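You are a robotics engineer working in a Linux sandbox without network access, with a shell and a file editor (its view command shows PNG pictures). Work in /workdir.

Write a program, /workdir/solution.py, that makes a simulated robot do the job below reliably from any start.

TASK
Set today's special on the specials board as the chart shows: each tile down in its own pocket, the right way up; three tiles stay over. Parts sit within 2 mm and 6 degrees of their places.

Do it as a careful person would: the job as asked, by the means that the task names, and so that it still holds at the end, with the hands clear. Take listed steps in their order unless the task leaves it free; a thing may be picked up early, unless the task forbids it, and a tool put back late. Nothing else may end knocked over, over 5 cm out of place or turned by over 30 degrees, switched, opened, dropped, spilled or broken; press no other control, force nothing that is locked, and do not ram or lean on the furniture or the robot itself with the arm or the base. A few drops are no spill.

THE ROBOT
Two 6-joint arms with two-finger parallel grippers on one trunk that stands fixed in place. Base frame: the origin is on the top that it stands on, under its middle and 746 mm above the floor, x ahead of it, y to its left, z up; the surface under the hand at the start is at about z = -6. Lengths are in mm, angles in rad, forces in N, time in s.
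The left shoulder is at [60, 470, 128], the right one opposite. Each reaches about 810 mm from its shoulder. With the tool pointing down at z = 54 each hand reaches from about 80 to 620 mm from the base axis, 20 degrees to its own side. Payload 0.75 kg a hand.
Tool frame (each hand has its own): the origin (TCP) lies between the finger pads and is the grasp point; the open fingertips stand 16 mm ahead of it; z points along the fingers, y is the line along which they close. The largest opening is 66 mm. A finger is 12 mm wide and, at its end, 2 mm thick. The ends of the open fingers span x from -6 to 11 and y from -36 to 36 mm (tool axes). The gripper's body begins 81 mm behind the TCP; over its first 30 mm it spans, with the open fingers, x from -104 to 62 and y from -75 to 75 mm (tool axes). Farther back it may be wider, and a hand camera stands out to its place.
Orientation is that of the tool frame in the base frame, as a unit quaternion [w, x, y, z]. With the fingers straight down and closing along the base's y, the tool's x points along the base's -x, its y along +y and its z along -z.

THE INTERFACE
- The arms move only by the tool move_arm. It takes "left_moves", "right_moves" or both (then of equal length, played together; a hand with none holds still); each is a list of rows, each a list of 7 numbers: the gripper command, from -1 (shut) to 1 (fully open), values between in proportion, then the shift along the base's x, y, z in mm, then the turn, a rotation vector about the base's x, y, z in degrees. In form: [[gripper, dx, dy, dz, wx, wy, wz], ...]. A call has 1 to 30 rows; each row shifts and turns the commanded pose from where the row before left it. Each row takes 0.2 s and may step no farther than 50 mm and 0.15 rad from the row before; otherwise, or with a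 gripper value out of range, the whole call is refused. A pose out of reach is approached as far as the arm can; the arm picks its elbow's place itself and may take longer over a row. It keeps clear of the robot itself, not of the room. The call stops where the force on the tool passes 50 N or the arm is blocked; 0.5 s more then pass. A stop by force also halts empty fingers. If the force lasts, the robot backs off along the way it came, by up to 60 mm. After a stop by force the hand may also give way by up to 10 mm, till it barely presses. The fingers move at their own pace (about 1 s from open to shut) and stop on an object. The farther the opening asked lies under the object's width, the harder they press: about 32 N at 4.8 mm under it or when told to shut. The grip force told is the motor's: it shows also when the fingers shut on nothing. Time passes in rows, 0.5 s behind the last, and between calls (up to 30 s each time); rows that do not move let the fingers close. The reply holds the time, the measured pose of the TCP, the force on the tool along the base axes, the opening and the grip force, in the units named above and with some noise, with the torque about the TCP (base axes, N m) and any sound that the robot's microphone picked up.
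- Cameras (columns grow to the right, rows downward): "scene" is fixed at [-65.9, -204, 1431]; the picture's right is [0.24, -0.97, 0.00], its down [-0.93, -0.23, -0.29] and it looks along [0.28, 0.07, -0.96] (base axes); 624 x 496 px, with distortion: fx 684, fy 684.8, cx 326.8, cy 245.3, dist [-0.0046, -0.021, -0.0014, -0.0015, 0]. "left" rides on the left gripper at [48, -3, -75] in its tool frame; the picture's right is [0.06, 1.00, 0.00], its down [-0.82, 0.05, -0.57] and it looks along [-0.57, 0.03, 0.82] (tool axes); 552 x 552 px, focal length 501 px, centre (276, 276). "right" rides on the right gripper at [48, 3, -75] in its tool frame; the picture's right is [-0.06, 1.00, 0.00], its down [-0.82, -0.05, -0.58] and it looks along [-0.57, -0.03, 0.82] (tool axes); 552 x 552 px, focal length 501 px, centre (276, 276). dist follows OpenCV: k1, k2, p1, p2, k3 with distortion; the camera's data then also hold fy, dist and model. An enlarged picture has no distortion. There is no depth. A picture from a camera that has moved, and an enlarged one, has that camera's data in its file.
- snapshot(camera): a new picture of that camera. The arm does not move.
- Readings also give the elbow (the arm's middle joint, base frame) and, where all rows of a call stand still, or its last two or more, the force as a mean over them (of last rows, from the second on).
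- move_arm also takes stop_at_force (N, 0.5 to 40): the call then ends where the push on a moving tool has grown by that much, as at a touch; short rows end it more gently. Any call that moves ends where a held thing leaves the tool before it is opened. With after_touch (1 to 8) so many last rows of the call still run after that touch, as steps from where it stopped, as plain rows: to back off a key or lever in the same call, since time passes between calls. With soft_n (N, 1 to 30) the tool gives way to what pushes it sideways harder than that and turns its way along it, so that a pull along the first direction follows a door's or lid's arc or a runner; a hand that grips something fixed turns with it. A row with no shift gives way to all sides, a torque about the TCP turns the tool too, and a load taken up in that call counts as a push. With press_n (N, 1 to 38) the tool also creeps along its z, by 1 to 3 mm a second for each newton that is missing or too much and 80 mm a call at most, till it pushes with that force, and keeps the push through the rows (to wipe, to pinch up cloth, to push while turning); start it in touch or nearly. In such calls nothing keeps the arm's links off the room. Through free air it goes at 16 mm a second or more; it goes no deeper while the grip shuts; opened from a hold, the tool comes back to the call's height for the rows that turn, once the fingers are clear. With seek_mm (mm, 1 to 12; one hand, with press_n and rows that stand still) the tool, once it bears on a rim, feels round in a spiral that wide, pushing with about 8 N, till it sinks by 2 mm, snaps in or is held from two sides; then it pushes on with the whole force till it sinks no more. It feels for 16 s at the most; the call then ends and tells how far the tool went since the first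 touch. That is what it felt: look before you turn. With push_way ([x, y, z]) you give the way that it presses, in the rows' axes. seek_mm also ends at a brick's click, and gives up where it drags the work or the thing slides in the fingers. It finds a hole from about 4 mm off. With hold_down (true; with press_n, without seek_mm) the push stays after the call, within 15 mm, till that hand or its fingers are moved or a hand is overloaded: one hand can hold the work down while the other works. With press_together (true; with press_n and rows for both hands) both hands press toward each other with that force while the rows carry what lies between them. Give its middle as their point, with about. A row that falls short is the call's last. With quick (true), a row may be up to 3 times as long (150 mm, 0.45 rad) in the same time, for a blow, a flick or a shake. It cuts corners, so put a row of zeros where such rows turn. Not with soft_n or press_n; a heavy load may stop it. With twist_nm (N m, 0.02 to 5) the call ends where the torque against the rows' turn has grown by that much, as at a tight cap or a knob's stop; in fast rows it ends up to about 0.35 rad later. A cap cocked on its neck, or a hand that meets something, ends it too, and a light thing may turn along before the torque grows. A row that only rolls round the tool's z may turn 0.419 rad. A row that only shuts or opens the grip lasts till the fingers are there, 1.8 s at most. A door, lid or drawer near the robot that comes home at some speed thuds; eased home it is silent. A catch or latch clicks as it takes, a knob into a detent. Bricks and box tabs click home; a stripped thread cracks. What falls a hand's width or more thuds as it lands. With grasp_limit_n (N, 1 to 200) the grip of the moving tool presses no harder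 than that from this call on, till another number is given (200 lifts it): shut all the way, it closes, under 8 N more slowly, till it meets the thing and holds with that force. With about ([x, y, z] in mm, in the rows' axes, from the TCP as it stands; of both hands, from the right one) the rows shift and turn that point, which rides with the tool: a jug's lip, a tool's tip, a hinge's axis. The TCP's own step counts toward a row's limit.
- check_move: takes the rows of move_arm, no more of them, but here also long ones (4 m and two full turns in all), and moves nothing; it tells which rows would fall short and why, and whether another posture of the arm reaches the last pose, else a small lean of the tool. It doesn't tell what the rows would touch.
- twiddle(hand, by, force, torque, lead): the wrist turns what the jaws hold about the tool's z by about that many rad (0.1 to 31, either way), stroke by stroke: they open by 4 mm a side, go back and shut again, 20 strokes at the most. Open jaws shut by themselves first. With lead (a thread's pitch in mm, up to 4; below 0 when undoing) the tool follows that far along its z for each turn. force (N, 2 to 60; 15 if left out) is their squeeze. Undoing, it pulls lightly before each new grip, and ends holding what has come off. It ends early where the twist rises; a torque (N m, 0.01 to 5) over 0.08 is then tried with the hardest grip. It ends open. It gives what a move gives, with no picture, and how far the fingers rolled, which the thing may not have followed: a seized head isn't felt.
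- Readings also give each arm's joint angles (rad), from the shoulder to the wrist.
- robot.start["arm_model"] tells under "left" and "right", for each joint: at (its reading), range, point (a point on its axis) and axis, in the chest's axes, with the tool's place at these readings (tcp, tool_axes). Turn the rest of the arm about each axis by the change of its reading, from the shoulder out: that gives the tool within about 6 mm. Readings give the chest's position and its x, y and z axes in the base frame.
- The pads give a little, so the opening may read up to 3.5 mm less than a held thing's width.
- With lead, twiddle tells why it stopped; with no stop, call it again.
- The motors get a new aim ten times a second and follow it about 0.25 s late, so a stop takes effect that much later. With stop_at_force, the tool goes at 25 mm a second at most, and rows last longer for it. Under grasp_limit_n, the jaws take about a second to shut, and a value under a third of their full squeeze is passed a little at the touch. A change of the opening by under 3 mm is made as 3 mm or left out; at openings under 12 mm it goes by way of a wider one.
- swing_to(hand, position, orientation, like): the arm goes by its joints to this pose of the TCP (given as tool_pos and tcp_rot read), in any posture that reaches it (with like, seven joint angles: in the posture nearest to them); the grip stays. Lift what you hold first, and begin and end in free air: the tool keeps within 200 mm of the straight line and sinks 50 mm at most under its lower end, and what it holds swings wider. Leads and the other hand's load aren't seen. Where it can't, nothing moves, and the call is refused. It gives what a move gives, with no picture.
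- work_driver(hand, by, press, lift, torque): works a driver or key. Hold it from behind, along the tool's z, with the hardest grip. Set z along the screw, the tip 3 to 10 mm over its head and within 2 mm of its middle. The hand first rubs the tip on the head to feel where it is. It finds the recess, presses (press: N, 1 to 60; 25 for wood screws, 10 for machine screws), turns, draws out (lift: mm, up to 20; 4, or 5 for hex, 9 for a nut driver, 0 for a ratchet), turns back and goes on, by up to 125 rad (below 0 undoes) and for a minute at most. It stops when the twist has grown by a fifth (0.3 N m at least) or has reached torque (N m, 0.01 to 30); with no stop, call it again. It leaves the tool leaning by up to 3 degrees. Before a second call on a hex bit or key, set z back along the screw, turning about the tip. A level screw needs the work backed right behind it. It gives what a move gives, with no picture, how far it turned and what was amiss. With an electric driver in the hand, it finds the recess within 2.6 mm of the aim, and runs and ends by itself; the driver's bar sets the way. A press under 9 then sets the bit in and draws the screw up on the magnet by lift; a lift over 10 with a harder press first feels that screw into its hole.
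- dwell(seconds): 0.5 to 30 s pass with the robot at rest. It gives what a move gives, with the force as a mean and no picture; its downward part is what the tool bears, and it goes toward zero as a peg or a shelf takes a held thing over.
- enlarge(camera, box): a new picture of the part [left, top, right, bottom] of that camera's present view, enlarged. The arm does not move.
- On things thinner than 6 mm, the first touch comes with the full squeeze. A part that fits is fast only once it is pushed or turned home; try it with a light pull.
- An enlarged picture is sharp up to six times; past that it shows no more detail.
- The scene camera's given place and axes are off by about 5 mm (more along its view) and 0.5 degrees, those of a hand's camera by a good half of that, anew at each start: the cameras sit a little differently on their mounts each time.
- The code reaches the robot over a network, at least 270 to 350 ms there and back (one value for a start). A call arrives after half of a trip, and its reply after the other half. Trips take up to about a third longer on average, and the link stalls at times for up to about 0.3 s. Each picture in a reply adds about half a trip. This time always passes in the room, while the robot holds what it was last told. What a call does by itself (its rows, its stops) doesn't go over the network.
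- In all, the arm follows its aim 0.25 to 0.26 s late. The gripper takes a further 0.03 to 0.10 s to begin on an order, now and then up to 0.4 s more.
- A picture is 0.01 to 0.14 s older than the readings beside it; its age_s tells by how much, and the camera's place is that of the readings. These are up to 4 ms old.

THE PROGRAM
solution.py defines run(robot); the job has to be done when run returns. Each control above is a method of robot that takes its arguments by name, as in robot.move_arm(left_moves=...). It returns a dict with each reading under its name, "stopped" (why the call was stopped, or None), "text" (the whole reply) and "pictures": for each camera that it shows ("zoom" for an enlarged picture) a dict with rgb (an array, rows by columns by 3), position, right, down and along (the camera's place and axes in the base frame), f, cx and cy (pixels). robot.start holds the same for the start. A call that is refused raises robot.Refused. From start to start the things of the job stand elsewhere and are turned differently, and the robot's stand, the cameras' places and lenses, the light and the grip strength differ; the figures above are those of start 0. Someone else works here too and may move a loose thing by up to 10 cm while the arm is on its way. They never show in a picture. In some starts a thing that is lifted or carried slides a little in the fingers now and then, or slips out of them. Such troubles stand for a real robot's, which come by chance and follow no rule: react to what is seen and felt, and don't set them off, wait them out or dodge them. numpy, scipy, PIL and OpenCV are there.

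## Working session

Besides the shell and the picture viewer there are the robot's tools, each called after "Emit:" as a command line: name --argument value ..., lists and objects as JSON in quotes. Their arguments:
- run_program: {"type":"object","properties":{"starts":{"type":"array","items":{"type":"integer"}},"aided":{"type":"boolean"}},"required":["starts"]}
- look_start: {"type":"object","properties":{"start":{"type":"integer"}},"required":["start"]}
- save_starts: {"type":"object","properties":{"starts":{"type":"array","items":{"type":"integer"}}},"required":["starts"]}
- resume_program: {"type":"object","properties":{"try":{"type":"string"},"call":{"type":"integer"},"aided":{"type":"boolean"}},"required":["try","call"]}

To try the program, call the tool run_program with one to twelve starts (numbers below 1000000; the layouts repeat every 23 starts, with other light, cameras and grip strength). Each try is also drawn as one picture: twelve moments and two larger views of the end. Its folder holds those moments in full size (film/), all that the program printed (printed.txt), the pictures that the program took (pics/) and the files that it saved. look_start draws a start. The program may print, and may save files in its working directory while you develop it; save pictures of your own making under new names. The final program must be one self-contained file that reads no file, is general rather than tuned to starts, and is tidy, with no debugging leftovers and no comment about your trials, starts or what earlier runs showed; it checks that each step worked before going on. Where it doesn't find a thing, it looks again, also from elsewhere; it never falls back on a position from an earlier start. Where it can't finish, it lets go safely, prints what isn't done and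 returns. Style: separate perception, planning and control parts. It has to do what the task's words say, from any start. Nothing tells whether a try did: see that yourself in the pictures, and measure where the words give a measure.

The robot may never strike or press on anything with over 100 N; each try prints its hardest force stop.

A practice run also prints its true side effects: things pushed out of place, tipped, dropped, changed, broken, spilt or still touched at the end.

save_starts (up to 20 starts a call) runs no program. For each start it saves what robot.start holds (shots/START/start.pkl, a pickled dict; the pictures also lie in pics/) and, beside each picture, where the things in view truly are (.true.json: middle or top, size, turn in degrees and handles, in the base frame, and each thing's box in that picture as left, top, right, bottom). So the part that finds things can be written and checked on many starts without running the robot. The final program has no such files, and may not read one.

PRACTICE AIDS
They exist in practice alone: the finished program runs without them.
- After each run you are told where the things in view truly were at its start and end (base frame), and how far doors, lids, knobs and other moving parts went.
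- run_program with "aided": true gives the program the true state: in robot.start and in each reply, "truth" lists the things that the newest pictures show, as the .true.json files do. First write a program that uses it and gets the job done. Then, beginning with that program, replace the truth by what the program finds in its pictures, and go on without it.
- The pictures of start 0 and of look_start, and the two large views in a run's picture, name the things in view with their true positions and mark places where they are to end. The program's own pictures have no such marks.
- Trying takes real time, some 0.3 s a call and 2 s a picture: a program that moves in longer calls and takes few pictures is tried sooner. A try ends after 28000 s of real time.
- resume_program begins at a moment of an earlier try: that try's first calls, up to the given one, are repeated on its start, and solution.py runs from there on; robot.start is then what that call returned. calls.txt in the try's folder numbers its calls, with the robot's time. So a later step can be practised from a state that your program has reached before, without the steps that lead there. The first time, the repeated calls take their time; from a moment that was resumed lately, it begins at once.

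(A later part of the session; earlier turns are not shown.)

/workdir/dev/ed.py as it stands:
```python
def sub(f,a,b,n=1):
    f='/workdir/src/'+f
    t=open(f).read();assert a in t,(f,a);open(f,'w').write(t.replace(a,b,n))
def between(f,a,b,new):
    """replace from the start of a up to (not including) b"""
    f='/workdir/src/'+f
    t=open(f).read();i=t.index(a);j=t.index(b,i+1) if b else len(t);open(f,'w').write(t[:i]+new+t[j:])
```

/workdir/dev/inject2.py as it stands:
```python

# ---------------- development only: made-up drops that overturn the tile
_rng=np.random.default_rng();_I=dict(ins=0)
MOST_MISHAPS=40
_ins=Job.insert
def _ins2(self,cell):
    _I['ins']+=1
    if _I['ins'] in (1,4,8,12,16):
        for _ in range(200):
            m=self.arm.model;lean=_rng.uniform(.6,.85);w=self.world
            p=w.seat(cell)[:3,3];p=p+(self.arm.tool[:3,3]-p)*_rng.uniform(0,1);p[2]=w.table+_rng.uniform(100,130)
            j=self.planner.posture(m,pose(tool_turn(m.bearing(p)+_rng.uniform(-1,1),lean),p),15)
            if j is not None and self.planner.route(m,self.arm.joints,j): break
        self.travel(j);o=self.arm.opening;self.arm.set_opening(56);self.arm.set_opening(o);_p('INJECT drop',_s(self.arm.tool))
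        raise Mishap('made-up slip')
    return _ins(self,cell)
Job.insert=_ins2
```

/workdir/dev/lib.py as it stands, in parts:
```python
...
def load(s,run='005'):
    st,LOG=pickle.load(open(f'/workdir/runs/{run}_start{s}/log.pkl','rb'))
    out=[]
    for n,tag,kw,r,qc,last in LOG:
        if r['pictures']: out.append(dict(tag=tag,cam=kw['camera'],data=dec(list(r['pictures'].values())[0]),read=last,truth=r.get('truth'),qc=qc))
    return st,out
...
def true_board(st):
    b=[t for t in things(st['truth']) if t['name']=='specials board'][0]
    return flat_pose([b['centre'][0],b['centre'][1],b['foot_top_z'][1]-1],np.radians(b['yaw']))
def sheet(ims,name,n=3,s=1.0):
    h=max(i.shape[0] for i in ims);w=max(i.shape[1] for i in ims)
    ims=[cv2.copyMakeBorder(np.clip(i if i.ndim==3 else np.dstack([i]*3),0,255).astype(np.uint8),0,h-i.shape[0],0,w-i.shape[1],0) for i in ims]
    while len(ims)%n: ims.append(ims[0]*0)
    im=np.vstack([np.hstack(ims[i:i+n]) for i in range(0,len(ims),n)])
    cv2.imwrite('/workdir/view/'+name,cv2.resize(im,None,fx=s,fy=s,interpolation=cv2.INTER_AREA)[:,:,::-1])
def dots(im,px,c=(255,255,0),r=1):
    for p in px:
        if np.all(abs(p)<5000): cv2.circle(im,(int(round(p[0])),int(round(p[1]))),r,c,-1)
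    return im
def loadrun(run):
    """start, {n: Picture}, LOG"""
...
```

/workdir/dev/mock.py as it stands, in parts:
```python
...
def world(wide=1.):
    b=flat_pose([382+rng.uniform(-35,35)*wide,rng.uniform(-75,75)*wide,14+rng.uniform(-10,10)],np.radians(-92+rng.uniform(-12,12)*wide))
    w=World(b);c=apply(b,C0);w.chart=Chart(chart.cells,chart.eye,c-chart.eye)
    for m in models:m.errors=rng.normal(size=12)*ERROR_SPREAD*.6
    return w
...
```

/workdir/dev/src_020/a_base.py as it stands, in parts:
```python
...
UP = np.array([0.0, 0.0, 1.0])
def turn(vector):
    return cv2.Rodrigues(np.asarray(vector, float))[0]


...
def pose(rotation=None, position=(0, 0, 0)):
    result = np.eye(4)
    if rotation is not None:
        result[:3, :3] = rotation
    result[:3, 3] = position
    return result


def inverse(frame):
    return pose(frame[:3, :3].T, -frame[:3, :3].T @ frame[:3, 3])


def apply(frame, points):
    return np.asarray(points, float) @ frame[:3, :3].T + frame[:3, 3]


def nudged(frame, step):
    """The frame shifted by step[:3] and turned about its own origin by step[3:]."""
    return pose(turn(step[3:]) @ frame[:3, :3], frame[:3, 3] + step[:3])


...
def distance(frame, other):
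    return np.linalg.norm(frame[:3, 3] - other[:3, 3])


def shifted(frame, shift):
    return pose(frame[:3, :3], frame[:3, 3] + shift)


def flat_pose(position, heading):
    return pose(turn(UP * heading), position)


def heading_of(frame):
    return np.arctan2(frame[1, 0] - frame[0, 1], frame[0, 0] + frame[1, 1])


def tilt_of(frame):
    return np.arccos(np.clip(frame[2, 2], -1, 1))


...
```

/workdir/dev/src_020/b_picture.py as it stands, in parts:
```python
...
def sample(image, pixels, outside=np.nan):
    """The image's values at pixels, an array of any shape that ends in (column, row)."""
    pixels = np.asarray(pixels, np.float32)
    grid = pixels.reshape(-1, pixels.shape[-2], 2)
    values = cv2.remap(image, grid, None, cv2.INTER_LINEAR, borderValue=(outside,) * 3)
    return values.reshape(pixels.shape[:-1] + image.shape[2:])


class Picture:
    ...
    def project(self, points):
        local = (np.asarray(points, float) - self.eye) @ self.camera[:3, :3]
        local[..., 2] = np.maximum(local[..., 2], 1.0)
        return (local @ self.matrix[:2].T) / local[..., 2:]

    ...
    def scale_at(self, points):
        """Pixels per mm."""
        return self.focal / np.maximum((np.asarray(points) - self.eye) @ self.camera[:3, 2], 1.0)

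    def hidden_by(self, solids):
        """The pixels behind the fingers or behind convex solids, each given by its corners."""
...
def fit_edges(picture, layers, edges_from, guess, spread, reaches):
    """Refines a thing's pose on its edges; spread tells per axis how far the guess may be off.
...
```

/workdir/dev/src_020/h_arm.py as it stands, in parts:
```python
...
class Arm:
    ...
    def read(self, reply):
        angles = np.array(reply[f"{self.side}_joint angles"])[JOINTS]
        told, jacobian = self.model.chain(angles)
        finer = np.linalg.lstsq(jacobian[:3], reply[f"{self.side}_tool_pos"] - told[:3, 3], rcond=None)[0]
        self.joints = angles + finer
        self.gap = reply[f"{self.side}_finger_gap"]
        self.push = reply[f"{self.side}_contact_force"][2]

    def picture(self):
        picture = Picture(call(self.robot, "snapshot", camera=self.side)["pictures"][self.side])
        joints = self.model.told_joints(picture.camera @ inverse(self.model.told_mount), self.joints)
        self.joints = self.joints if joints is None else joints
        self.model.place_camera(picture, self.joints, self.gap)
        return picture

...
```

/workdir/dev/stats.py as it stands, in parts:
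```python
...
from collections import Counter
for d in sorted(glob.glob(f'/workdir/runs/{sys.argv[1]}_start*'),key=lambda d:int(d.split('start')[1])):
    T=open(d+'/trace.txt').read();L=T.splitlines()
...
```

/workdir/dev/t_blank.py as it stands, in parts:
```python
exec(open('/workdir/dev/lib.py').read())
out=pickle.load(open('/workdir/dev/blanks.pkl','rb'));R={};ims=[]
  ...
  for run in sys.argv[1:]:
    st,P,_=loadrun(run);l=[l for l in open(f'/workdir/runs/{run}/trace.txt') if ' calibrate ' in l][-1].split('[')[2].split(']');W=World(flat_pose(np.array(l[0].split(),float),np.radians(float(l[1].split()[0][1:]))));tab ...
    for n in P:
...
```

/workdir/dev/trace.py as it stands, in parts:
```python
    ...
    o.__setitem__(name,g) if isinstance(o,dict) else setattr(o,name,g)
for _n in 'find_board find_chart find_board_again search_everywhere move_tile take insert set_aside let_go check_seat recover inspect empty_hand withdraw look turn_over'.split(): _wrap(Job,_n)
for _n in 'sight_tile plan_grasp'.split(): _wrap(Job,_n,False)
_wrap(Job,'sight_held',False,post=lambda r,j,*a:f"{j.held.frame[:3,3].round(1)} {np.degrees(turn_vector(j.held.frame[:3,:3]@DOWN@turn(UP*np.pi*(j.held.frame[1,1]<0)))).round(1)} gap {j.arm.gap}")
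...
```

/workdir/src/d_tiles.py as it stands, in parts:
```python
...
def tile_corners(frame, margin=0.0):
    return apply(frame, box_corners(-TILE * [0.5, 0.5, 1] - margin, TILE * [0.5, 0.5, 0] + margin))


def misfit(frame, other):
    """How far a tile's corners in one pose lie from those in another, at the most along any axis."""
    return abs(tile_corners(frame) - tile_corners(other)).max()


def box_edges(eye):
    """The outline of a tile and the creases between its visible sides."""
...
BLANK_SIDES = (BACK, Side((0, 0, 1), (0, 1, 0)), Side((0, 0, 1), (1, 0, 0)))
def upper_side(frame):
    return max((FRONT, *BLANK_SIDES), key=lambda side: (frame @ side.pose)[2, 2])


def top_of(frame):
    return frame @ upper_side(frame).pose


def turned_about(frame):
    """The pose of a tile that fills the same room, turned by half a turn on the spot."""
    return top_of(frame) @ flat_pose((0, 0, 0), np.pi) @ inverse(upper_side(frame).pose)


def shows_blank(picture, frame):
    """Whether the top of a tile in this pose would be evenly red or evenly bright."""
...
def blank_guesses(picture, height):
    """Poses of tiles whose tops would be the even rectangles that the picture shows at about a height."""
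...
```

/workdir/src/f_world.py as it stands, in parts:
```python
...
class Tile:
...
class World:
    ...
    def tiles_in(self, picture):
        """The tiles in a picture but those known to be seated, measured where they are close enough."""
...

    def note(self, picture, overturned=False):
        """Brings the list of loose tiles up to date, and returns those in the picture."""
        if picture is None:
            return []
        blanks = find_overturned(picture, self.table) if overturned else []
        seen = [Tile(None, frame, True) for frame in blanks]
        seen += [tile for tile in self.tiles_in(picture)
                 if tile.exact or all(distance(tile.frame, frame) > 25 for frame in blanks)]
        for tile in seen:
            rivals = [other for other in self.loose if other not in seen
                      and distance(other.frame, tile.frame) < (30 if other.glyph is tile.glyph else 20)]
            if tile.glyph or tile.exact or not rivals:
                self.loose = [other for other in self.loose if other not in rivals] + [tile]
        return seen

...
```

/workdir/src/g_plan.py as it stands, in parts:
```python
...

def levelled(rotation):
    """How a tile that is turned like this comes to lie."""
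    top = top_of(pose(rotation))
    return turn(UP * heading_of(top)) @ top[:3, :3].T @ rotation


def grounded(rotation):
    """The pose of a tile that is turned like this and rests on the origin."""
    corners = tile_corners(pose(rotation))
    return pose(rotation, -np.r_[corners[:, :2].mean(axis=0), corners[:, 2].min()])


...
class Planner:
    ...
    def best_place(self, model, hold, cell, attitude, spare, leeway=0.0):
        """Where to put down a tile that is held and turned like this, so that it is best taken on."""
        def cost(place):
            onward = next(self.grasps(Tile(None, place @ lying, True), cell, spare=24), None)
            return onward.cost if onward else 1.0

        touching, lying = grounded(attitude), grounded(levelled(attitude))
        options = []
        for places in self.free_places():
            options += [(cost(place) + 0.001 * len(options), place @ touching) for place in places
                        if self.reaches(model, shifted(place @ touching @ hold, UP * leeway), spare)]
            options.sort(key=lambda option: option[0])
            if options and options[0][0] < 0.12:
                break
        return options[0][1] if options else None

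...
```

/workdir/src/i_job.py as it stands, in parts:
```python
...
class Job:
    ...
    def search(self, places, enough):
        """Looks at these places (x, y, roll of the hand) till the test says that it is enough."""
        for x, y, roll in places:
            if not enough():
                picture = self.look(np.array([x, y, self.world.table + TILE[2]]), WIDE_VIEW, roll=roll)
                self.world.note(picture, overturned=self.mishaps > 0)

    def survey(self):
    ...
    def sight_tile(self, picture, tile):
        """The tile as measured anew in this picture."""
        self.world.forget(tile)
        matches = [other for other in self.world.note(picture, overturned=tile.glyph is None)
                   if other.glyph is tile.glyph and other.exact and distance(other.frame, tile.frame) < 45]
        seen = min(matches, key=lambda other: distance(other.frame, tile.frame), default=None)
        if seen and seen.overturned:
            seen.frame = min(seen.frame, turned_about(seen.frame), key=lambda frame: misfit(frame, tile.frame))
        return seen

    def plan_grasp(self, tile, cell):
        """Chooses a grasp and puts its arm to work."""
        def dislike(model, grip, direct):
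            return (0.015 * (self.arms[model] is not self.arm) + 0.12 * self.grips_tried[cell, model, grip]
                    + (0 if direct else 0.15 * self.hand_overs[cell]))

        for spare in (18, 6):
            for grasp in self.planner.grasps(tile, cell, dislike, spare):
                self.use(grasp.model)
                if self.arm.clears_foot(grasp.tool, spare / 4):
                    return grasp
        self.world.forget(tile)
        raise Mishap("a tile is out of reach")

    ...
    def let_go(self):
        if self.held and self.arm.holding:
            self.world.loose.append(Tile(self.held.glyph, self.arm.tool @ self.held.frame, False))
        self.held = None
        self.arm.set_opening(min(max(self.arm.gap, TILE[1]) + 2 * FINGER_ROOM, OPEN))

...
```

```bash
cd /workdir && cat > dev/mkblank2.py <<'E'
# all sightings of overturned tiles in run 021: (run, n, expected top frame text, ok, truth)
exec(open('/workdir/dev/lib.py').read())
import re
out=[]
for d in sorted(glob.glob(f'/workdir/runs/{sys.argv[1]}_start*')):
    run=d.split('/')[-1];st,P,LOG=loadrun(run);on=0;prev=None
    for l in open(d+'/trace.txt'):
        w=l.split()
        if len(w)<3: continue
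        m=re.search(r'<#(\d+) \[(.*?)\] h(\S+) t([\d.]+)',l)
        cur=m and (int(m[1]),np.array(m[2].split(),float),float(m[3]),float(m[4]))
        if w[2]=='turn_over': on=1;prev=cur
        if w[2] in('move_tile','recover','set_aside'): on=0
        if on and w[2]=='sight_tile' and int(w[0]) in P:
            T=[t for t in LOG[int(w[0])-1]['reply']['truth'] if 'tile' in t['name'] and t['tilt']>50 and np.linalg.norm(t['centre']-prev[1])<50]
            p=P[int(w[0])];p.rgb=p.rgb.astype(np.uint8);p.grey=None
            out.append((run,int(w[0]),prev,cur,T[0] if T else None,p,true_board(st)[2,3]-20));prev=cur or prev
pickle.dump(out,open('/workdir/dev/blanks2.pkl','wb'));print(len(out),sum(o[3] is None for o in out))
ims=[];last=None
for run,n,prev,cur,t,p,tab in out:
    if cur is None and (last is None or last[0]!=run or n-last[1]>45):
        last=run,n;c=prev[1];s=int(45*p.scale_at(c));im=cv2.resize(cv2.getRectSubPix(p.rgb,(2*s,2*s),tuple(p.project(np.array([c]))[0])),(160,160)).astype(np.uint8);cv2.putText(im,f'{run[-2:]} {n} d{np.linalg.norm(c-p.eye):.0f} t{t and t["tilt"]}',(2,14),0,.45,(255,255,0),1);ims.append(im)
sheet(ims[:40],'a.png',8,1)
print([(r[-2:],n,(cur[1]-prev[1]).round().tolist(),round(cur[3]),round(prev[3])) for r,n,prev,cur,t,p,tab in out if cur and np.linalg.norm(p.eye-cur[1])<135 and abs(cur[1]-prev[1]).max()>3.5][:20])
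E
python dev/mkblank2.py 021
```

```text
510 243
[('00', 926, [2.0, -4.0, -6.0], 10, 6), ('04', 237, [-0.0, -3.0, 4.0], 5, 20), ('04', 259, [-1.0, -4.0, 3.0], 3, 19), ('04', 299, [-1.0, -4.0, 4.0], 3, 20), ('04', 333, [-1.0, -5.0, 2.0], 4, 19), ('04', 1121, [1.0, 8.0, 21.0], 8, 1), ('17', 462, [3.0, -2.0, -9.0], 28, 12), ('17', 481, [-2.0, -2.0, -6.0], 26, 4), ('17', 517, [3.0, -4.0, -10.0], 28, 13), ('17', 663, [3.0, -4.0, -10.0], 28, 13), ('17', 778, [3.0, -3.0, -9.0], 28, 11), ('17', 794, [4.0, -3.0, -8.0], 26, 13), ('17', 843, [-3.0, -4.0, -8.0], 26, 15), ('17', 860, [-2.0, -3.0, -8.0], 28, 16), ('17', 898, [3.0, -2.0, -14.0], 28, 6), ('17', 913, [3.0, -4.0, -9.0], 25, 12), ('17', 950, [1.0, -2.0, -15.0], 28, 6)]
```

View /workdir/view/a.png

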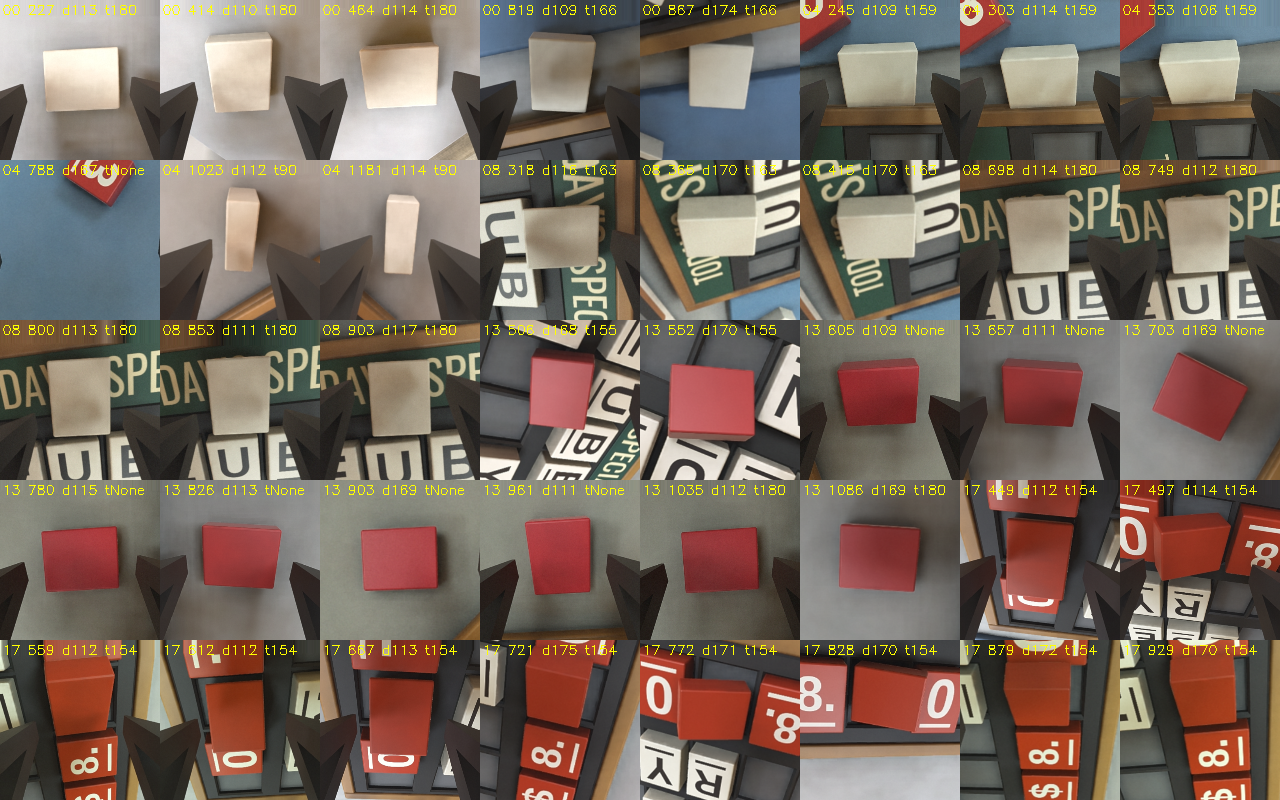

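```bash
cd /workdir && cat > /tmp/e.py <<'E'
exec(open('/workdir/dev/ed.py').read())
between('d_tiles.py','def shows_blank','def blank_guesses','''def shows_blank(picture, frame, shade=1.0):
    """Whether the top of a tile in this pose would be evenly red or bright, but for so much shade."""
    half = upper_side(frame).size / 2 - 4
    grid = np.array(list(itertools.product(*np.linspace(-half, half, 12).T[:2], [0])))
    colours = sample(picture.rgb, picture.project(apply(top_of(frame), grid)))
    (_, least, _), (red, green, _), (_, most, _) = np.percentile(colours, [5, 50, 95], axis=0)
    bright = (0.5 if red > 1.6 * green else 0.76) * np.percentile(picture.grey, 99.8)
    return most < shade * (1.25 * least + 8) and shade * red > bright


''')
between('d_tiles.py','def find_overturned',None,'''def fit_blanks(picture, guesses):
    """The distinct poses, best first, in which a tile's edges fit the picture near the guesses."""
    layers = cv2.GaussianBlur(picture.rgb, (0, 0), 1.0) / 100
    layers[picture.hidden_by([])] = np.nan
    fits = [fit_edges(picture, layers, box_edges, guess, [15] * 3 + [0.2] * 3, np.geomspace(reach, 1.0, 5))
            for guess in guesses for reach in (6.0, 2.5)]
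    frames = []
    for fit in sorted(fits, key=lambda fit: 0.5 * min(tilt_of(top_of(fit.frame)), 0.15) - fit.support):
        top = top_of(fit.frame)
        if (fit.support > 0.75 and fit.count > 30 and tilt_of(top) < 0.6
                and all(distance(top, top_of(frame)) > 30 for frame in frames)):
            frames.append(fit.frame)
    return frames


def find_overturned(picture, table):
    """The poses of the tiles that a hand's picture shows with a blank side uppermost."""
    def rests(frame):
        return -15 < tile_corners(frame)[:, 2].min() - table < 45

    guesses = [guess for guess in blank_guesses(picture, table + 30) if shows_blank(picture, guess)]
    return list(filter(rests, fit_blanks(picture, guesses)))


def measure_overturned(picture, expected):
    """The pose of an overturned tile that lies about as expected, or None."""
    top, side = top_of(expected), upper_side(expected)
    guesses = [guess for guess in blank_guesses(picture, top[2, 3])
               if upper_side(guess) is side and distance(top_of(guess), top) < 30]
    guesses += [shifted(expected, UP * height) for height in (0, -7, 7)]
    for frame in fit_blanks(picture, guesses):
        if shows_blank(picture, frame, 1.5):
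            return min(frame, turned_about(frame), key=lambda other: misfit(other, expected))
    return None
''')
E
python /tmp/e.py; cat > dev/t_blank2.py <<'E'
exec(open('/workdir/dev/lib.py').read())
out=pickle.load(open('/workdir/dev/blanks2.pkl','rb'))[::2];ims=[];E=[];t0=time.time();miss=Counter()
for run,n,prev,cur,t,p,tab in out:
    p.rgb=p.rgb.astype(np.float32);p.grey=cv2.cvtColor(p.rgb,cv2.COLOR_RGB2GRAY)
    side=[s for s in BLANK_SIDES if s.size[2]==prev[0]][0];ex=flat_pose(prev[1],np.radians(prev[2]))@inverse(side.pose)
    f=measure_overturned(p,ex);bad=f is None
    if f is not None and t: E.append(np.r_[apply(f,[0,0,-8.5])-t['centre'],np.degrees(tilt_of(f))-t['tilt']]);bad=abs(E[-1][:3]).max()>8 or abs(E[-1][3])>9
    miss[run[-2:],'miss' if f is None else 'bad' if bad else 'ok']+=1
    if bad:
        im=p.rgb.copy();c=prev[1];s=int(45*p.scale_at(c))
        if f is not None:dots(im,p.project(apply(f,np.array([e[0] for e in box_edges(apply(inverse(f),p.eye))]))),(0,255,0),2)
        im=cv2.resize(cv2.getRectSubPix(im,(2*s,2*s),tuple(p.project(np.array([c]))[0])),(160,160),interpolation=cv2.INTER_AREA).astype(np.uint8);cv2.putText(im,f'{run[-2:]} {n}',(2,14),0,.45,(255,255,0),1);ims.append(im)
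print(sorted(miss.items()),np.percentile(abs(np.array(E)),[50,90],axis=0),(time.time()-t0)/len(out))
sheet(ims[::len(ims)//24+1],'a.png',8,1)
E
python dev/t_blank2.py
```

```text
[(('00', 'ok'), 27), (('04', 'bad'), 1), (('04', 'miss'), 3), (('04', 'ok'), 38), (('08', 'ok'), 37), (('13', 'miss'), 1), (('13', 'ok'), 46), (('17', 'bad'), 21), (('17', 'miss'), 14), (('17', 'ok'), 14), (('21', 'ok'), 53)] [[3.66 1.49 2.41 1.02]
 [6.08 5.01 4.46 7.34]] 0.213024995841232
```

View /workdir/view/a.png

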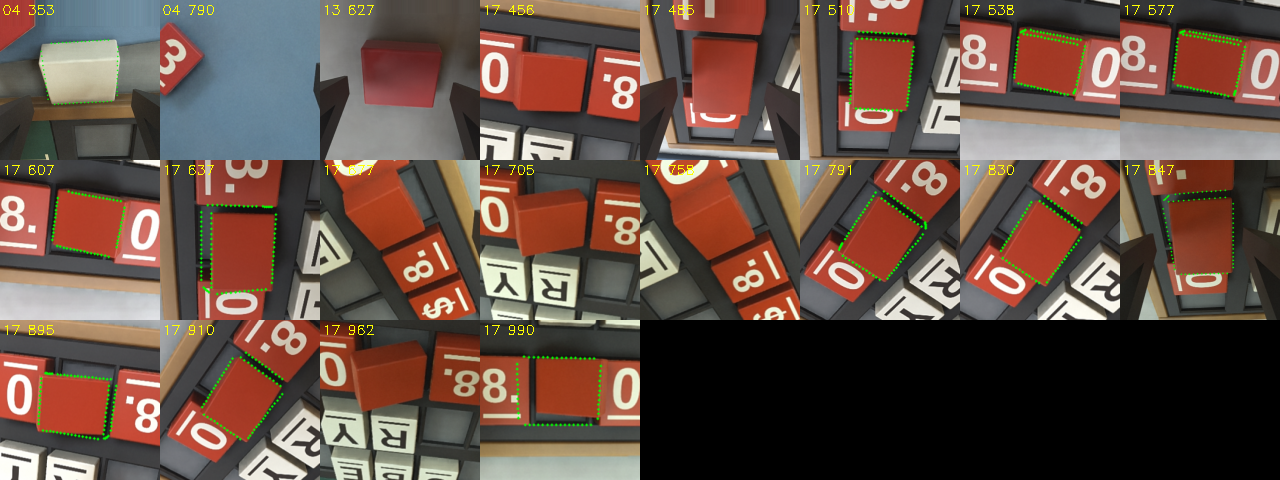

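```bash
cd /workdir && cat > /tmp/e.py <<'E'
exec(open('/workdir/dev/ed.py').read())
sub('d_tiles.py','''    guesses += [shifted(expected, UP * height) for height in (0, -7, 7)]
''','''    steps = np.diag([0, 0, 7, 0.35, 0.35, 0])[2:5]
    guesses += [nudged(top, step) @ inverse(side.pose) for step in (np.zeros(6), *steps, *-steps)]
''')
between('f_world.py','    def note(self','        for tile in seen:','''    def note(self, picture, blanks=()):
        """Brings the loose tiles up to date, and returns those in the picture; blanks are overturned ones."""
        if picture is None:
            return []
        seen = [Tile(None, frame, True) for frame in blanks if frame is not None]
        seen += [tile for tile in self.tiles_in(picture)
                 if tile.exact or all(distance(tile.frame, blank.frame) > 25 for blank in seen)]
''')
f='i_job.py'
sub(f,'''                self.world.note(picture, overturned=self.mishaps > 0)
''','''                blanks = find_overturned(picture, self.world.table) if picture and self.mishaps else []
                self.world.note(picture, blanks)
''')
between(f,'        matches = [other for other in self.world.note(picture, over','    def plan_grasp','''        blanks = [measure_overturned(picture, tile.frame)] if picture and tile.overturned else []
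        matches = [other for other in self.world.note(picture, blanks)
                   if other.glyph is tile.glyph and other.exact and distance(other.frame, tile.frame) < 45]
        return min(matches, key=lambda other: distance(other.frame, tile.frame), default=None)

''')
sub(f,'''            self.world.loose.append(Tile(self.held.glyph, self.arm.tool @ self.held.frame, False))
''','''            self.world.loose.append(Tile(self.held.glyph, come_to_rest(self.arm.tool @ self.held.frame), False))
''')
between('g_plan.py','def levelled','def grounded','''def come_to_rest(frame):
    """The pose into which a tile that stands on an edge drops back."""
    corners = tile_corners(frame)
    pivot = corners[np.argsort(corners[:, 2])[:2]].mean(axis=0)
    rotation = turn(UP * heading_of(top_of(frame))) @ top_of(frame)[:3, :3].T
    return pose(rotation, pivot - rotation @ pivot) @ frame


''')
sub('g_plan.py','''        touching, lying = grounded(attitude), grounded(levelled(attitude))
''','''        touching = grounded(attitude)
''')
sub('g_plan.py','Tile(None, place @ lying, True)','Tile(None, come_to_rest(place @ touching), True)')
E
python /tmp/e.py; python dev/t_blank2.py; python dev/t_blank.py | tail -c 40; python dev/t_blank.py 020_start{294800,476469,43152,874992,237920,759144,441370,697569} | tail -c 300;  awk '$1>=565 && $1<=790' runs/021_start9204/trace.txt | grep -E "turn_over|sight_tile|plan_grasp|resting|gap|note.*#" | cut -c1-150 | head -40
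```

```text
[(('00', 'ok'), 27), (('04', 'miss'), 3), (('04', 'ok'), 39), (('08', 'ok'), 37), (('13', 'miss'), 1), (('13', 'ok'), 46), (('17', 'bad'), 19), (('17', 'miss'), 13), (('17', 'ok'), 17), (('21', 'bad'), 1), (('21', 'ok'), 52)] [[3.65 1.5  2.19 0.9 ]
 [6.07 4.96 4.68 6.58]] 0.3019608965107039
 t90/90 h42  | 37 46 0.1681208668685541
0 625 0.08390927619934083
 565  943.2    set_opening [1] 30.0 gap 29.8
 567  947.8    set_opening [1] 54.0 gap 53.8
 569  950.9   note -> (<#17 [518.2 200.4  10.9] h78.7 t3.2>,<N [522.9 236.2  21.7] h-101.8 t0.0>)
 569  950.9  turn_over <#17 [518.2 200.4  10.9] h78.7 t3.2>
 569  950.9    plan_grasp -> G(left [521.3 217.1  15.9] h77.9 t28.0 w42c0.12)
 571  956.2     note -> (<#17 [516.  201.4  16.3] h78.0 t9.0>,<N! [521.1 236.5  25.7] h-101.7 t1.6>)
 571  956.2    sight_tile -> <#17 [516.  201.4  16.3] h78.0 t9.0>
 571  956.2    plan_grasp -> G(left [519.4 217.1  23.8] h78.2 t19.7 w42c0.12)
 574  959.6     note -> (<#17 [516.1 201.8  16. ] h78.1 t2.8>,<N! [521.2 236.4  26.9] h-102.5 t2.1>)
 574  959.6    sight_tile -> <#17 [516.1 201.8  16. ] h78.1 t2.8>
 578  966.0    set_opening [1] 30.0 gap 40.8
 579  967.2    resting_place -> [225.9  60.5  14.4] h-102.4 t75.6
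 590  985.7     set_opening [1] 54.0 gap 53.8
 593  991.7    note -> (<#34 [229.   70.7  33.1] h78.5 t0.8>,<#42 [228.7  73.8  58.2] h77.5 t5.8>)
 593  991.7   sight_tile -> <#34 [229.   70.7  33.1] h-101.5 t0.8>
 593  991.7  turn_over <#42 [228.7  73.8  58.2] h77.5 t5.8>
 593  991.7    plan_grasp -> G(left [231.4  84.1  63.8] h78.6 t25.1 w34c0.01)
 595  997.6     note -> (<#34 [229.1  71.   32.2] h78.6 t1.2>,<#42 [230.   71.8  58.2] h78.2 t5.2>)
 595  997.6    sight_tile -> <#42 [230.   71.8  58.2] h78.2 t5.2>
 595  997.6    plan_grasp -> G(left [231.8  82.6  63. ] h76.9 t28.7 w34c0.01)
 599 1002.6     note -> (<#34 [228.8  71.1  30.8] h78.6 t1.9>)
 599 1002.6    sight_tile -> <#34 [228.8  71.1  30.8] h-101.4 t1.9>
 599 1002.6    plan_grasp -> G(left [227.9  67.3  36.9] h-101.4 t1.9 w42c0.20)
 602 1010.3     note -> (<#34 [229.2  70.1  30.8] h79.0 t1.6>)
 602 1010.3    sight_tile -> <#34 [229.2  70.1  30.8] h-101.0 t1.6>
 607 1017.2    set_opening [1] 30.0 gap 40.9
 608 1018.5    resting_place -> [232.2  61.4  14.9] h-57.4 t90.0
 619 1032.2     set_opening [1] 54.0 gap 53.9
 622 1035.6    note -> (<#34 [227.6  70.5  32.5] h122.8 t0.1>,<#42 [223.1  77.   73.2] h122.6 t1.5>)
 622 1035.6   sight_tile -> <#34 [227.6  70.5  32.5] h-57.2 t0.1>
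 622 1035.6  turn_over <#42 [223.1  77.   73.2] h122.6 t1.5>
 622 1035.6    plan_grasp -> G(left [217.3  86.2  78.4] h122.8 t27.2 w34c0.13)
 624 1042.6     note -> (<#34 [227.3  71.   31.4] h122.8 t1.3>,<#42 [226.3  74.6  70. ] h122.5 t4.3>)
 624 1042.6    sight_tile -> <#42 [226.3  74.6  70. ] h122.5 t4.3>
 624 1042.6    plan_grasp -> G(left [220.5  83.5  75.6] h122.4 t24.4 w34c0.13)
 627 1045.8     note -> (<#34 [227.5  71.3  31.9] h122.7 t1.9>)
 627 1045.8    sight_tile -> <#34 [227.5  71.3  31.9] h-57.3 t1.9>
 628 1051.2    plan_grasp -> G(right [233.4  62.   36.7] h-56.8 t28.6 w42c0.02)
 631 1058.8     note -> (<#34 [227.9  70.8  30.8] h122.7 t0.3>)
 631 1058.8    sight_tile -> <#34 [227.9  70.8  30.8] h-57.3 t0.3>
```

```bash
cd /workdir && cat > /tmp/e.py <<'E'
exec(open('/workdir/dev/ed.py').read())
between('d_tiles.py','def fit_blanks',None,'''def fit_blanks(picture, guesses, table):
    """The distinct poses near the guesses in which a tile's edges fit the picture, the likeliest first."""
    def foot(fit):
        return tile_corners(fit.frame)[:, 2].min() - table

    def doubt(fit):
        return 0.5 * min(tilt_of(top_of(fit.frame)), 0.15) + 0.003 * max(foot(fit), 0) - fit.support

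    layers = cv2.GaussianBlur(picture.rgb, (0, 0), 1.0) / 100
    layers[picture.hidden_by([])] = np.nan
    fits = [fit_edges(picture, layers, box_edges, guess, [15] * 3 + [0.2] * 3, np.geomspace(reach, 1.0, 5))
            for guess in guesses for reach in (6.0, 2.5)]
    frames = []
    for fit in sorted(fits, key=doubt):
        top = top_of(fit.frame)
        taken = picture.hidden_by(map(tile_corners, frames)).astype(np.float32)
        if (fit.support > 0.75 and fit.count > 30 and tilt_of(top) < 0.6 and -15 < foot(fit) < 45
                and not sample(taken, picture.project([top[:3, 3]])).any()):
            frames.append(fit.frame)
    return frames


def find_overturned(picture, table):
    """The poses of the tiles that a hand's picture shows with a blank side uppermost."""
    guesses = [guess for guess in blank_guesses(picture, table + 30) if shows_blank(picture, guess)]
    return fit_blanks(picture, guesses, table)


def measure_overturned(picture, expected, table):
    """The pose of an overturned tile that lies about as expected, or None."""
    top, steps = top_of(expected), np.diag([0, 0, 7, 0.35, 0.35, 0])[2:5]
    guesses = [nudged(top, step) @ inverse(top) @ expected for step in (np.zeros(6), *steps, *-steps)]
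    guesses += [guess for guess in blank_guesses(picture, table + 30) if distance(top_of(guess), top) < 45]
    for frame in fit_blanks(picture, guesses, table):
        if shows_blank(picture, frame, 1.5):
            return min(frame, turned_about(frame), key=lambda other: misfit(other, expected))
    return None
''')
sub('i_job.py','measure_overturned(picture, tile.frame)]','measure_overturned(picture, tile.frame, self.world.table)]')
E
python /tmp/e.py; sed -i 's/measure_overturned(p,ex)/measure_overturned(p,ex,tab)/' dev/t_blank2.py; python dev/t_blank2.py & (python dev/t_blank.py | tail -c 40; python dev/t_blank.py 020_start{294800,476469,43152,874992} | tail -c 300); wait; python dev/build.py dev/inject2.py
```

```text
 t90/90 h42  | 36 46 0.1752871013269192
0 327 0.08607327609980872
[(('00', 'ok'), 27), (('04', 'bad'), 1), (('04', 'miss'), 2), (('04', 'ok'), 39), (('08', 'ok'), 37), (('13', 'miss'), 1), (('13', 'ok'), 46), (('17', 'bad'), 20), (('17', 'miss'), 13), (('17', 'ok'), 16), (('21', 'bad'), 1), (('21', 'ok'), 52)] [[3.68 1.51 2.34 0.85]
 [6.07 4.91 4.95 4.42]] 0.35429229175343235
2020 lines
```

Emit:
run_program --starts '[9201,9208,9213,9215,9217,9221]' --aided true

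```text
start 9201: the program ran to its end; ended at 1112 s after 763 calls; force stops 0; side effects: none; picture: runs/022_start9201/film.png
truly, at the start (base frame, mm): specials board middle [372.0, 24.0, 1.0], turned -102.0 degrees; letter tile middle [288.0, 424.0, 9.0], turned 89.0 degrees; letter tile middle [509.0, 377.0, 9.0], turned 79.0 degrees; letter tile middle [253.0, -203.0, 9.0], turned -15.0 degrees; letter tile middle [439.0, -325.0, 9.0], turned 155.0 degrees; letter tile middle [391.0, 274.0, 9.0], turned 6.0 degrees; letter tile middle [559.0, 269.0, 9.0], turned 173.0 degrees; letter tile middle [282.0, 357.0, 9.0], turned -101.0 degrees; letter tile middle [217.0, -284.0, 9.0], turned -93.0 degrees; letter tile middle [421.0, -393.0, 9.0], turned 85.0 degrees; letter tile middle [330.0, 287.0, 9.0], turned 128.0 degrees; letter tile middle [337.0, -295.0, 9.0], turned -98.0 degrees; price tile middle [147.0, -298.0, -1.0], turned -96.0 degrees; price tile middle [445.0, -182.0, 9.0], turned -98.0 degrees; price tile middle [575.0, 492.0, -1.0], turned 150.0 degrees; spare letter tile middle [349.0, -207.0, 9.0], turned -96.0 degrees
truly, at the end (base frame, mm): specials board middle [372.0, 24.0, 1.0], turned -102.0 degrees; letter tile middle [435.0, 114.0, 14.0], turned -102.0 degrees; letter tile middle [401.0, -43.0, 14.0], turned -102.0 degrees; letter tile middle [418.0, 35.0, 14.0], turned -102.0 degrees; letter tile middle [410.0, -3.0, 14.0], turned -102.0 degrees; letter tile middle [426.0, 75.0, 14.0], turned -102.0 degrees; letter tile middle [366.0, 87.0, 14.0], turned -102.0 degrees; letter tile middle [374.0, 126.0, 14.0], turned -102.0 degrees; letter tile middle [393.0, -82.0, 14.0], turned -102.0 degrees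; letter tile middle [349.0, 9.0, 14.0], turned -102.0 degrees; letter tile middle [341.0, -30.0, 14.0], turned -102.0 degrees; letter tile middle [332.0, -70.0, 14.0], turned -102.0 degrees; price tile middle [305.0, 99.0, 14.0], turned -102.0 degrees; price tile middle [296.0, 61.0, 14.0], turned -102.0 degrees; price tile middle [289.0, 22.0, 14.0], turned -102.0 degrees; price tile middle [280.0, -17.0, 14.0], turned -101.0 degrees
The board is set as the chart shows.

start 9208: the program ran to its end; ended at 2801 s after 1921 calls; force stops 0; side effects: none; picture: runs/022_start9208/film.png
truly, at the start (base frame, mm): specials board middle [405.0, -70.0, 9.0], turned -98.0 degrees; letter tile middle [469.0, 224.0, 17.0], turned -103.0 degrees; letter tile middle [261.0, -303.0, 17.0], turned -12.0 degrees; letter tile middle [450.0, -424.0, 17.0], turned -136.0 degrees; letter tile middle [312.0, 176.0, 17.0], turned 167.0 degrees; letter tile middle [468.0, 167.0, 17.0], turned 118.0 degrees; letter tile middle [202.0, 269.0, 13.0], turned -22.0 degrees; letter tile middle [159.0, -376.0, 7.0], turned 26.0 degrees; letter tile middle [425.0, -557.0, 13.0], turned -177.0 degrees; letter tile middle [239.0, 57.0, 7.0], turned 61.0 degrees; letter tile middle [348.0, -392.0, 17.0], turned -95.0 degrees; price tile middle [246.0, -434.0, 17.0], turned 106.0 degrees; price tile middle [426.0, -356.0, 17.0], turned -5.0 degrees; price tile middle [451.0, 302.0, 17.0], turned 114.0 degrees; price tile middle [377.0, 246.0, 17.0], turned 179.0 degrees; spare price tile middle [341.0, -480.0, 17.0], turned 80.0 degrees
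truly, at the end (base frame, mm): 
Stopped: the moves lead nowhere.
Not done: row 2 pocket 1, row 3 pocket 5

start 9213: the program ran to its end; ended at 2294 s after 1582 calls; force stops 0; side effects: none; picture: runs/022_start9213/film.png
truly, at the start (base frame, mm): specials board middle [364.0, 52.0, 3.0], turned -94.0 degrees; letter tile middle [249.0, 506.0, 11.0], turned 138.0 degrees; letter tile middle [494.0, 382.0, 11.0], turned -97.0 degrees; letter tile middle [263.0, -165.0, 11.0], turned -11.0 degrees; letter tile middle [504.0, -248.0, 11.0], turned 177.0 degrees; letter tile middle [372.0, 302.0, 11.0], turned 35.0 degrees; letter tile middle [450.0, 254.0, 11.0], turned 22.0 degrees; letter tile middle [224.0, 397.0, 6.0], turned -174.0 degrees; letter tile middle [286.0, -300.0, 11.0], turned 35.0 degrees; letter tile middle [403.0, -392.0, 11.0], turned 85.0 degrees; letter tile middle [293.0, 356.0, 11.0], turned 116.0 degrees; letter tile middle [353.0, -252.0, 11.0], turned -94.0 degrees; price tile middle [239.0, -434.0, 1.0], turned 132.0 degrees; price tile middle [431.0, -167.0, 11.0], turned -45.0 degrees; price tile middle [479.0, 448.0, 11.0], turned 22.0 degrees; price tile middle [400.0, 395.0, 11.0], turned -175.0 degrees
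truly, at the end (base frame, mm): specials board middle [365.0, 51.0, 3.0], turned -94.0 degrees; letter tile middle [409.0, 68.0, 16.0], turned -94.0 degrees; letter tile middle [405.0, 29.0, 16.0], turned -94.0 degrees; letter tile middle [402.0, -11.0, 16.0], turned -93.0 degrees; letter tile middle [349.0, 113.0, 16.0], turned -95.0 degrees; letter tile middle [352.0, 153.0, 16.0], turned -94.0 degrees; letter tile middle [398.0, -52.0, 16.0], turned -94.0 degrees; letter tile middle [344.0, 33.0, 16.0], turned -94.0 degrees; letter tile middle [341.0, -7.0, 16.0], turned -94.0 degrees; letter tile middle [337.0, -47.0, 16.0], turned -94.0 degrees; price tile middle [287.0, 118.0, 16.0], turned -94.0 degrees; price tile middle [284.0, 77.0, 16.0], turned -95.0 degrees; price tile middle [281.0, 38.0, 16.0], turned -94.0 degrees; price tile middle [278.0, -2.0, 16.0], turned -94.0 degrees; spare price tile middle [348.0, -340.0, 11.0], turned 81.0 degrees; tile board middle [353.0, -252.0, -3.0], turned -94.0 degrees
The board is set as the chart shows.

start 9215: the program ran to its end; ended at 1265 s after 870 calls; force stops 0; side effects: none; picture: runs/022_start9215/film.png
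truly, at the start (base frame, mm): specials board middle [388.0, 44.0, 3.0], turned -81.0 degrees; letter tile middle [201.0, 496.0, 11.0], turned 28.0 degrees; letter tile middle [463.0, 376.0, 11.0], turned -84.0 degrees; letter tile middle [327.0, -224.0, 11.0], turned -6.0 degrees; letter tile middle [574.0, -233.0, 11.0], turned -157.0 degrees; letter tile middle [368.0, 298.0, 11.0], turned 154.0 degrees; letter tile middle [189.0, 394.0, 11.0], turned -165.0 degrees; letter tile middle [287.0, -290.0, 11.0], turned -147.0 degrees; letter tile middle [516.0, -319.0, 11.0], turned 61.0 degrees; letter tile middle [210.0, 298.0, 11.0], turned 101.0 degrees; letter tile middle [424.0, -303.0, 11.0], turned -89.0 degrees; price tile middle [326.0, -438.0, 11.0], turned 132.0 degrees; price tile middle [517.0, -171.0, 11.0], turned -88.0 degrees; price tile middle [440.0, 496.0, 11.0], turned 168.0 degrees; price tile middle [331.0, 380.0, 11.0], turned -173.0 degrees; spare letter tile middle [422.0, -214.0, 11.0], turned -88.0 degrees
truly, at the end (base frame, mm): specials board middle [388.0, 44.0, 3.0], turned -81.0 degrees; letter tile middle [415.0, 149.0, 16.0], turned -81.0 degrees; letter tile middle [439.0, -8.0, 16.0], turned -81.0 degrees; letter tile middle [427.0, 70.0, 16.0], turned -81.0 degrees; letter tile middle [433.0, 31.0, 16.0], turned -81.0 degrees; letter tile middle [421.0, 109.0, 16.0], turned -81.0 degrees; letter tile middle [360.0, 100.0, 16.0], turned -81.0 degrees; letter tile middle [354.0, 139.0, 16.0], turned -81.0 degrees; letter tile middle [445.0, -49.0, 16.0], turned -81.0 degrees; letter tile middle [371.0, 21.0, 16.0], turned -81.0 degrees; letter tile middle [378.0, -18.0, 16.0], turned -81.0 degrees; letter tile middle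 [383.0, -59.0, 16.0], turned -81.0 degrees; price tile middle [304.0, 51.0, 16.0], turned -80.0 degrees; price tile middle [311.0, 12.0, 16.0], turned -81.0 degrees; price tile middle [316.0, -27.0, 16.0], turned -81.0 degrees; tile board middle [330.0, 379.0, -2.0], turned -92.0 degrees
The board is set as the chart shows.

start 9217: the program ran to its end; ended at 3156 s after 2089 calls; force stops 0; side effects: none; picture: runs/022_start9217/film.png
truly, at the start (base frame, mm): specials board middle [398.0, 22.0, 6.0], turned -95.0 degrees; letter tile middle [383.0, 393.0, 14.0], turned 86.0 degrees; letter tile middle [519.0, 308.0, 14.0], turned -110.0 degrees; letter tile middle [261.0, -212.0, 14.0], turned -17.0 degrees; letter tile middle [414.0, -334.0, 14.0], turned -140.0 degrees; letter tile middle [432.0, 219.0, 14.0], turned 136.0 degrees; letter tile middle [506.0, 211.0, 14.0], turned 48.0 degrees; letter tile middle [244.0, 367.0, 4.0], turned -118.0 degrees; letter tile middle [292.0, -278.0, 14.0], turned -21.0 degrees; letter tile middle [404.0, -454.0, 14.0], turned 51.0 degrees; letter tile middle [352.0, 249.0, 14.0], turned 73.0 degrees; letter tile middle [342.0, -307.0, 14.0], turned -100.0 degrees; price tile middle [148.0, -294.0, 4.0], turned 0.0 degrees; price tile middle [472.0, -206.0, 14.0], turned 89.0 degrees; price tile middle [567.0, 432.0, 14.0], turned 122.0 degrees; price tile middle [433.0, 347.0, 14.0], turned 178.0 degrees
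truly, at the end (base frame, mm): specials board middle [398.0, 22.0, 6.0], turned -95.0 degrees; letter tile middle [383.0, 393.0, 14.0], turned 86.0 degrees; letter tile middle [444.0, 79.0, 19.0], turned -95.0 degrees; letter tile middle [440.0, 38.0, 19.0], turned -94.0 degrees; letter tile middle [438.0, -1.0, 19.0], turned -95.0 degrees; letter tile middle [435.0, -41.0, 19.0], turned -95.0 degrees; letter tile middle [506.0, 211.0, 14.0], turned 48.0 degrees; letter tile middle [244.0, 367.0, 4.0], turned -118.0 degrees; letter tile middle [292.0, -278.0, 14.0], turned -21.0 degrees; letter tile middle [376.0, 4.0, 19.0], turned -95.0 degrees; letter tile middle [373.0, -36.0, 19.0], turned -95.0 degrees; letter tile middle [342.0, -307.0, 14.0], turned -100.0 degrees; price tile middle [320.0, 89.0, 19.0], turned -95.0 degrees; price tile middle [214.0, 39.0, 4.0], turned 85.0 degrees; price tile middle [159.0, 80.0, 13.0], turned 85.0 degrees; price tile middle [311.0, -31.0, 19.0], turned -95.0 degrees
Stopped: the moves lead nowhere.
Not done: row 1 pocket 1, row 1 pocket 6, row 2 pocket 1, row 2 pocket 2, row 2 pocket 6, row 3 pocket 3, row 3 pocket 4

start 9221: the program ran to its end; ended at 1354 s after 925 calls; force stops 0; side effects: none; picture: runs/022_start9221/film.png
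truly, at the start (base frame, mm): specials board middle [419.0, -23.0, 7.0], turned -93.0 degrees; letter tile middle [297.0, 355.0, 15.0], turned -54.0 degrees; letter tile middle [573.0, 295.0, 11.0], turned 39.0 degrees; letter tile middle [240.0, -303.0, 15.0], turned 1.0 degrees; letter tile middle [464.0, -359.0, 15.0], turned -141.0 degrees; letter tile middle [396.0, 160.0, 15.0], turned -168.0 degrees; letter tile middle [459.0, 171.0, 15.0], turned -7.0 degrees; letter tile middle [269.0, 288.0, 15.0], turned 103.0 degrees; letter tile middle [251.0, -381.0, 15.0], turned 99.0 degrees; letter tile middle [415.0, -516.0, 10.0], turned -74.0 degrees; letter tile middle [330.0, 197.0, 15.0], turned -151.0 degrees; letter tile middle [345.0, -369.0, 15.0], turned -82.0 degrees; price tile middle [237.0, -504.0, 15.0], turned 165.0 degrees; price tile middle [564.0, -329.0, 5.0], turned 163.0 degrees; price tile middle [537.0, 367.0, 15.0], turned -47.0 degrees; price tile middle [395.0, 282.0, 15.0], turned -176.0 degrees
truly, at the end (base frame, mm): specials board middle [419.0, -23.0, 7.0], turned -92.0 degrees; letter tile middle [466.0, 75.0, 20.0], turned -93.0 degrees; letter tile middle [459.0, -85.0, 20.0], turned -92.0 degrees; letter tile middle [463.0, -5.0, 20.0], turned -92.0 degrees; letter tile middle [461.0, -44.0, 20.0], turned -92.0 degrees; letter tile middle [464.0, 35.0, 20.0], turned -93.0 degrees; letter tile middle [401.0, 38.0, 20.0], turned -92.0 degrees; letter tile middle [403.0, 78.0, 20.0], turned -93.0 degrees; letter tile middle [457.0, -125.0, 20.0], turned -93.0 degrees; letter tile middle [399.0, -42.0, 20.0], turned -92.0 degrees; letter tile middle [397.0, -82.0, 20.0], turned -93.0 degrees; letter tile middle [395.0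, -122.0, 20.0], turned -92.0 degrees; price tile middle [340.0, 40.0, 20.0], turned -93.0 degrees; price tile middle [338.0, 1.0, 20.0], turned -92.0 degrees; price tile middle [336.0, -40.0, 20.0], turned -92.0 degrees; price tile middle [335.0, -79.0, 20.0], turned -92.0 degrees
The board is set as the chart shows.
```

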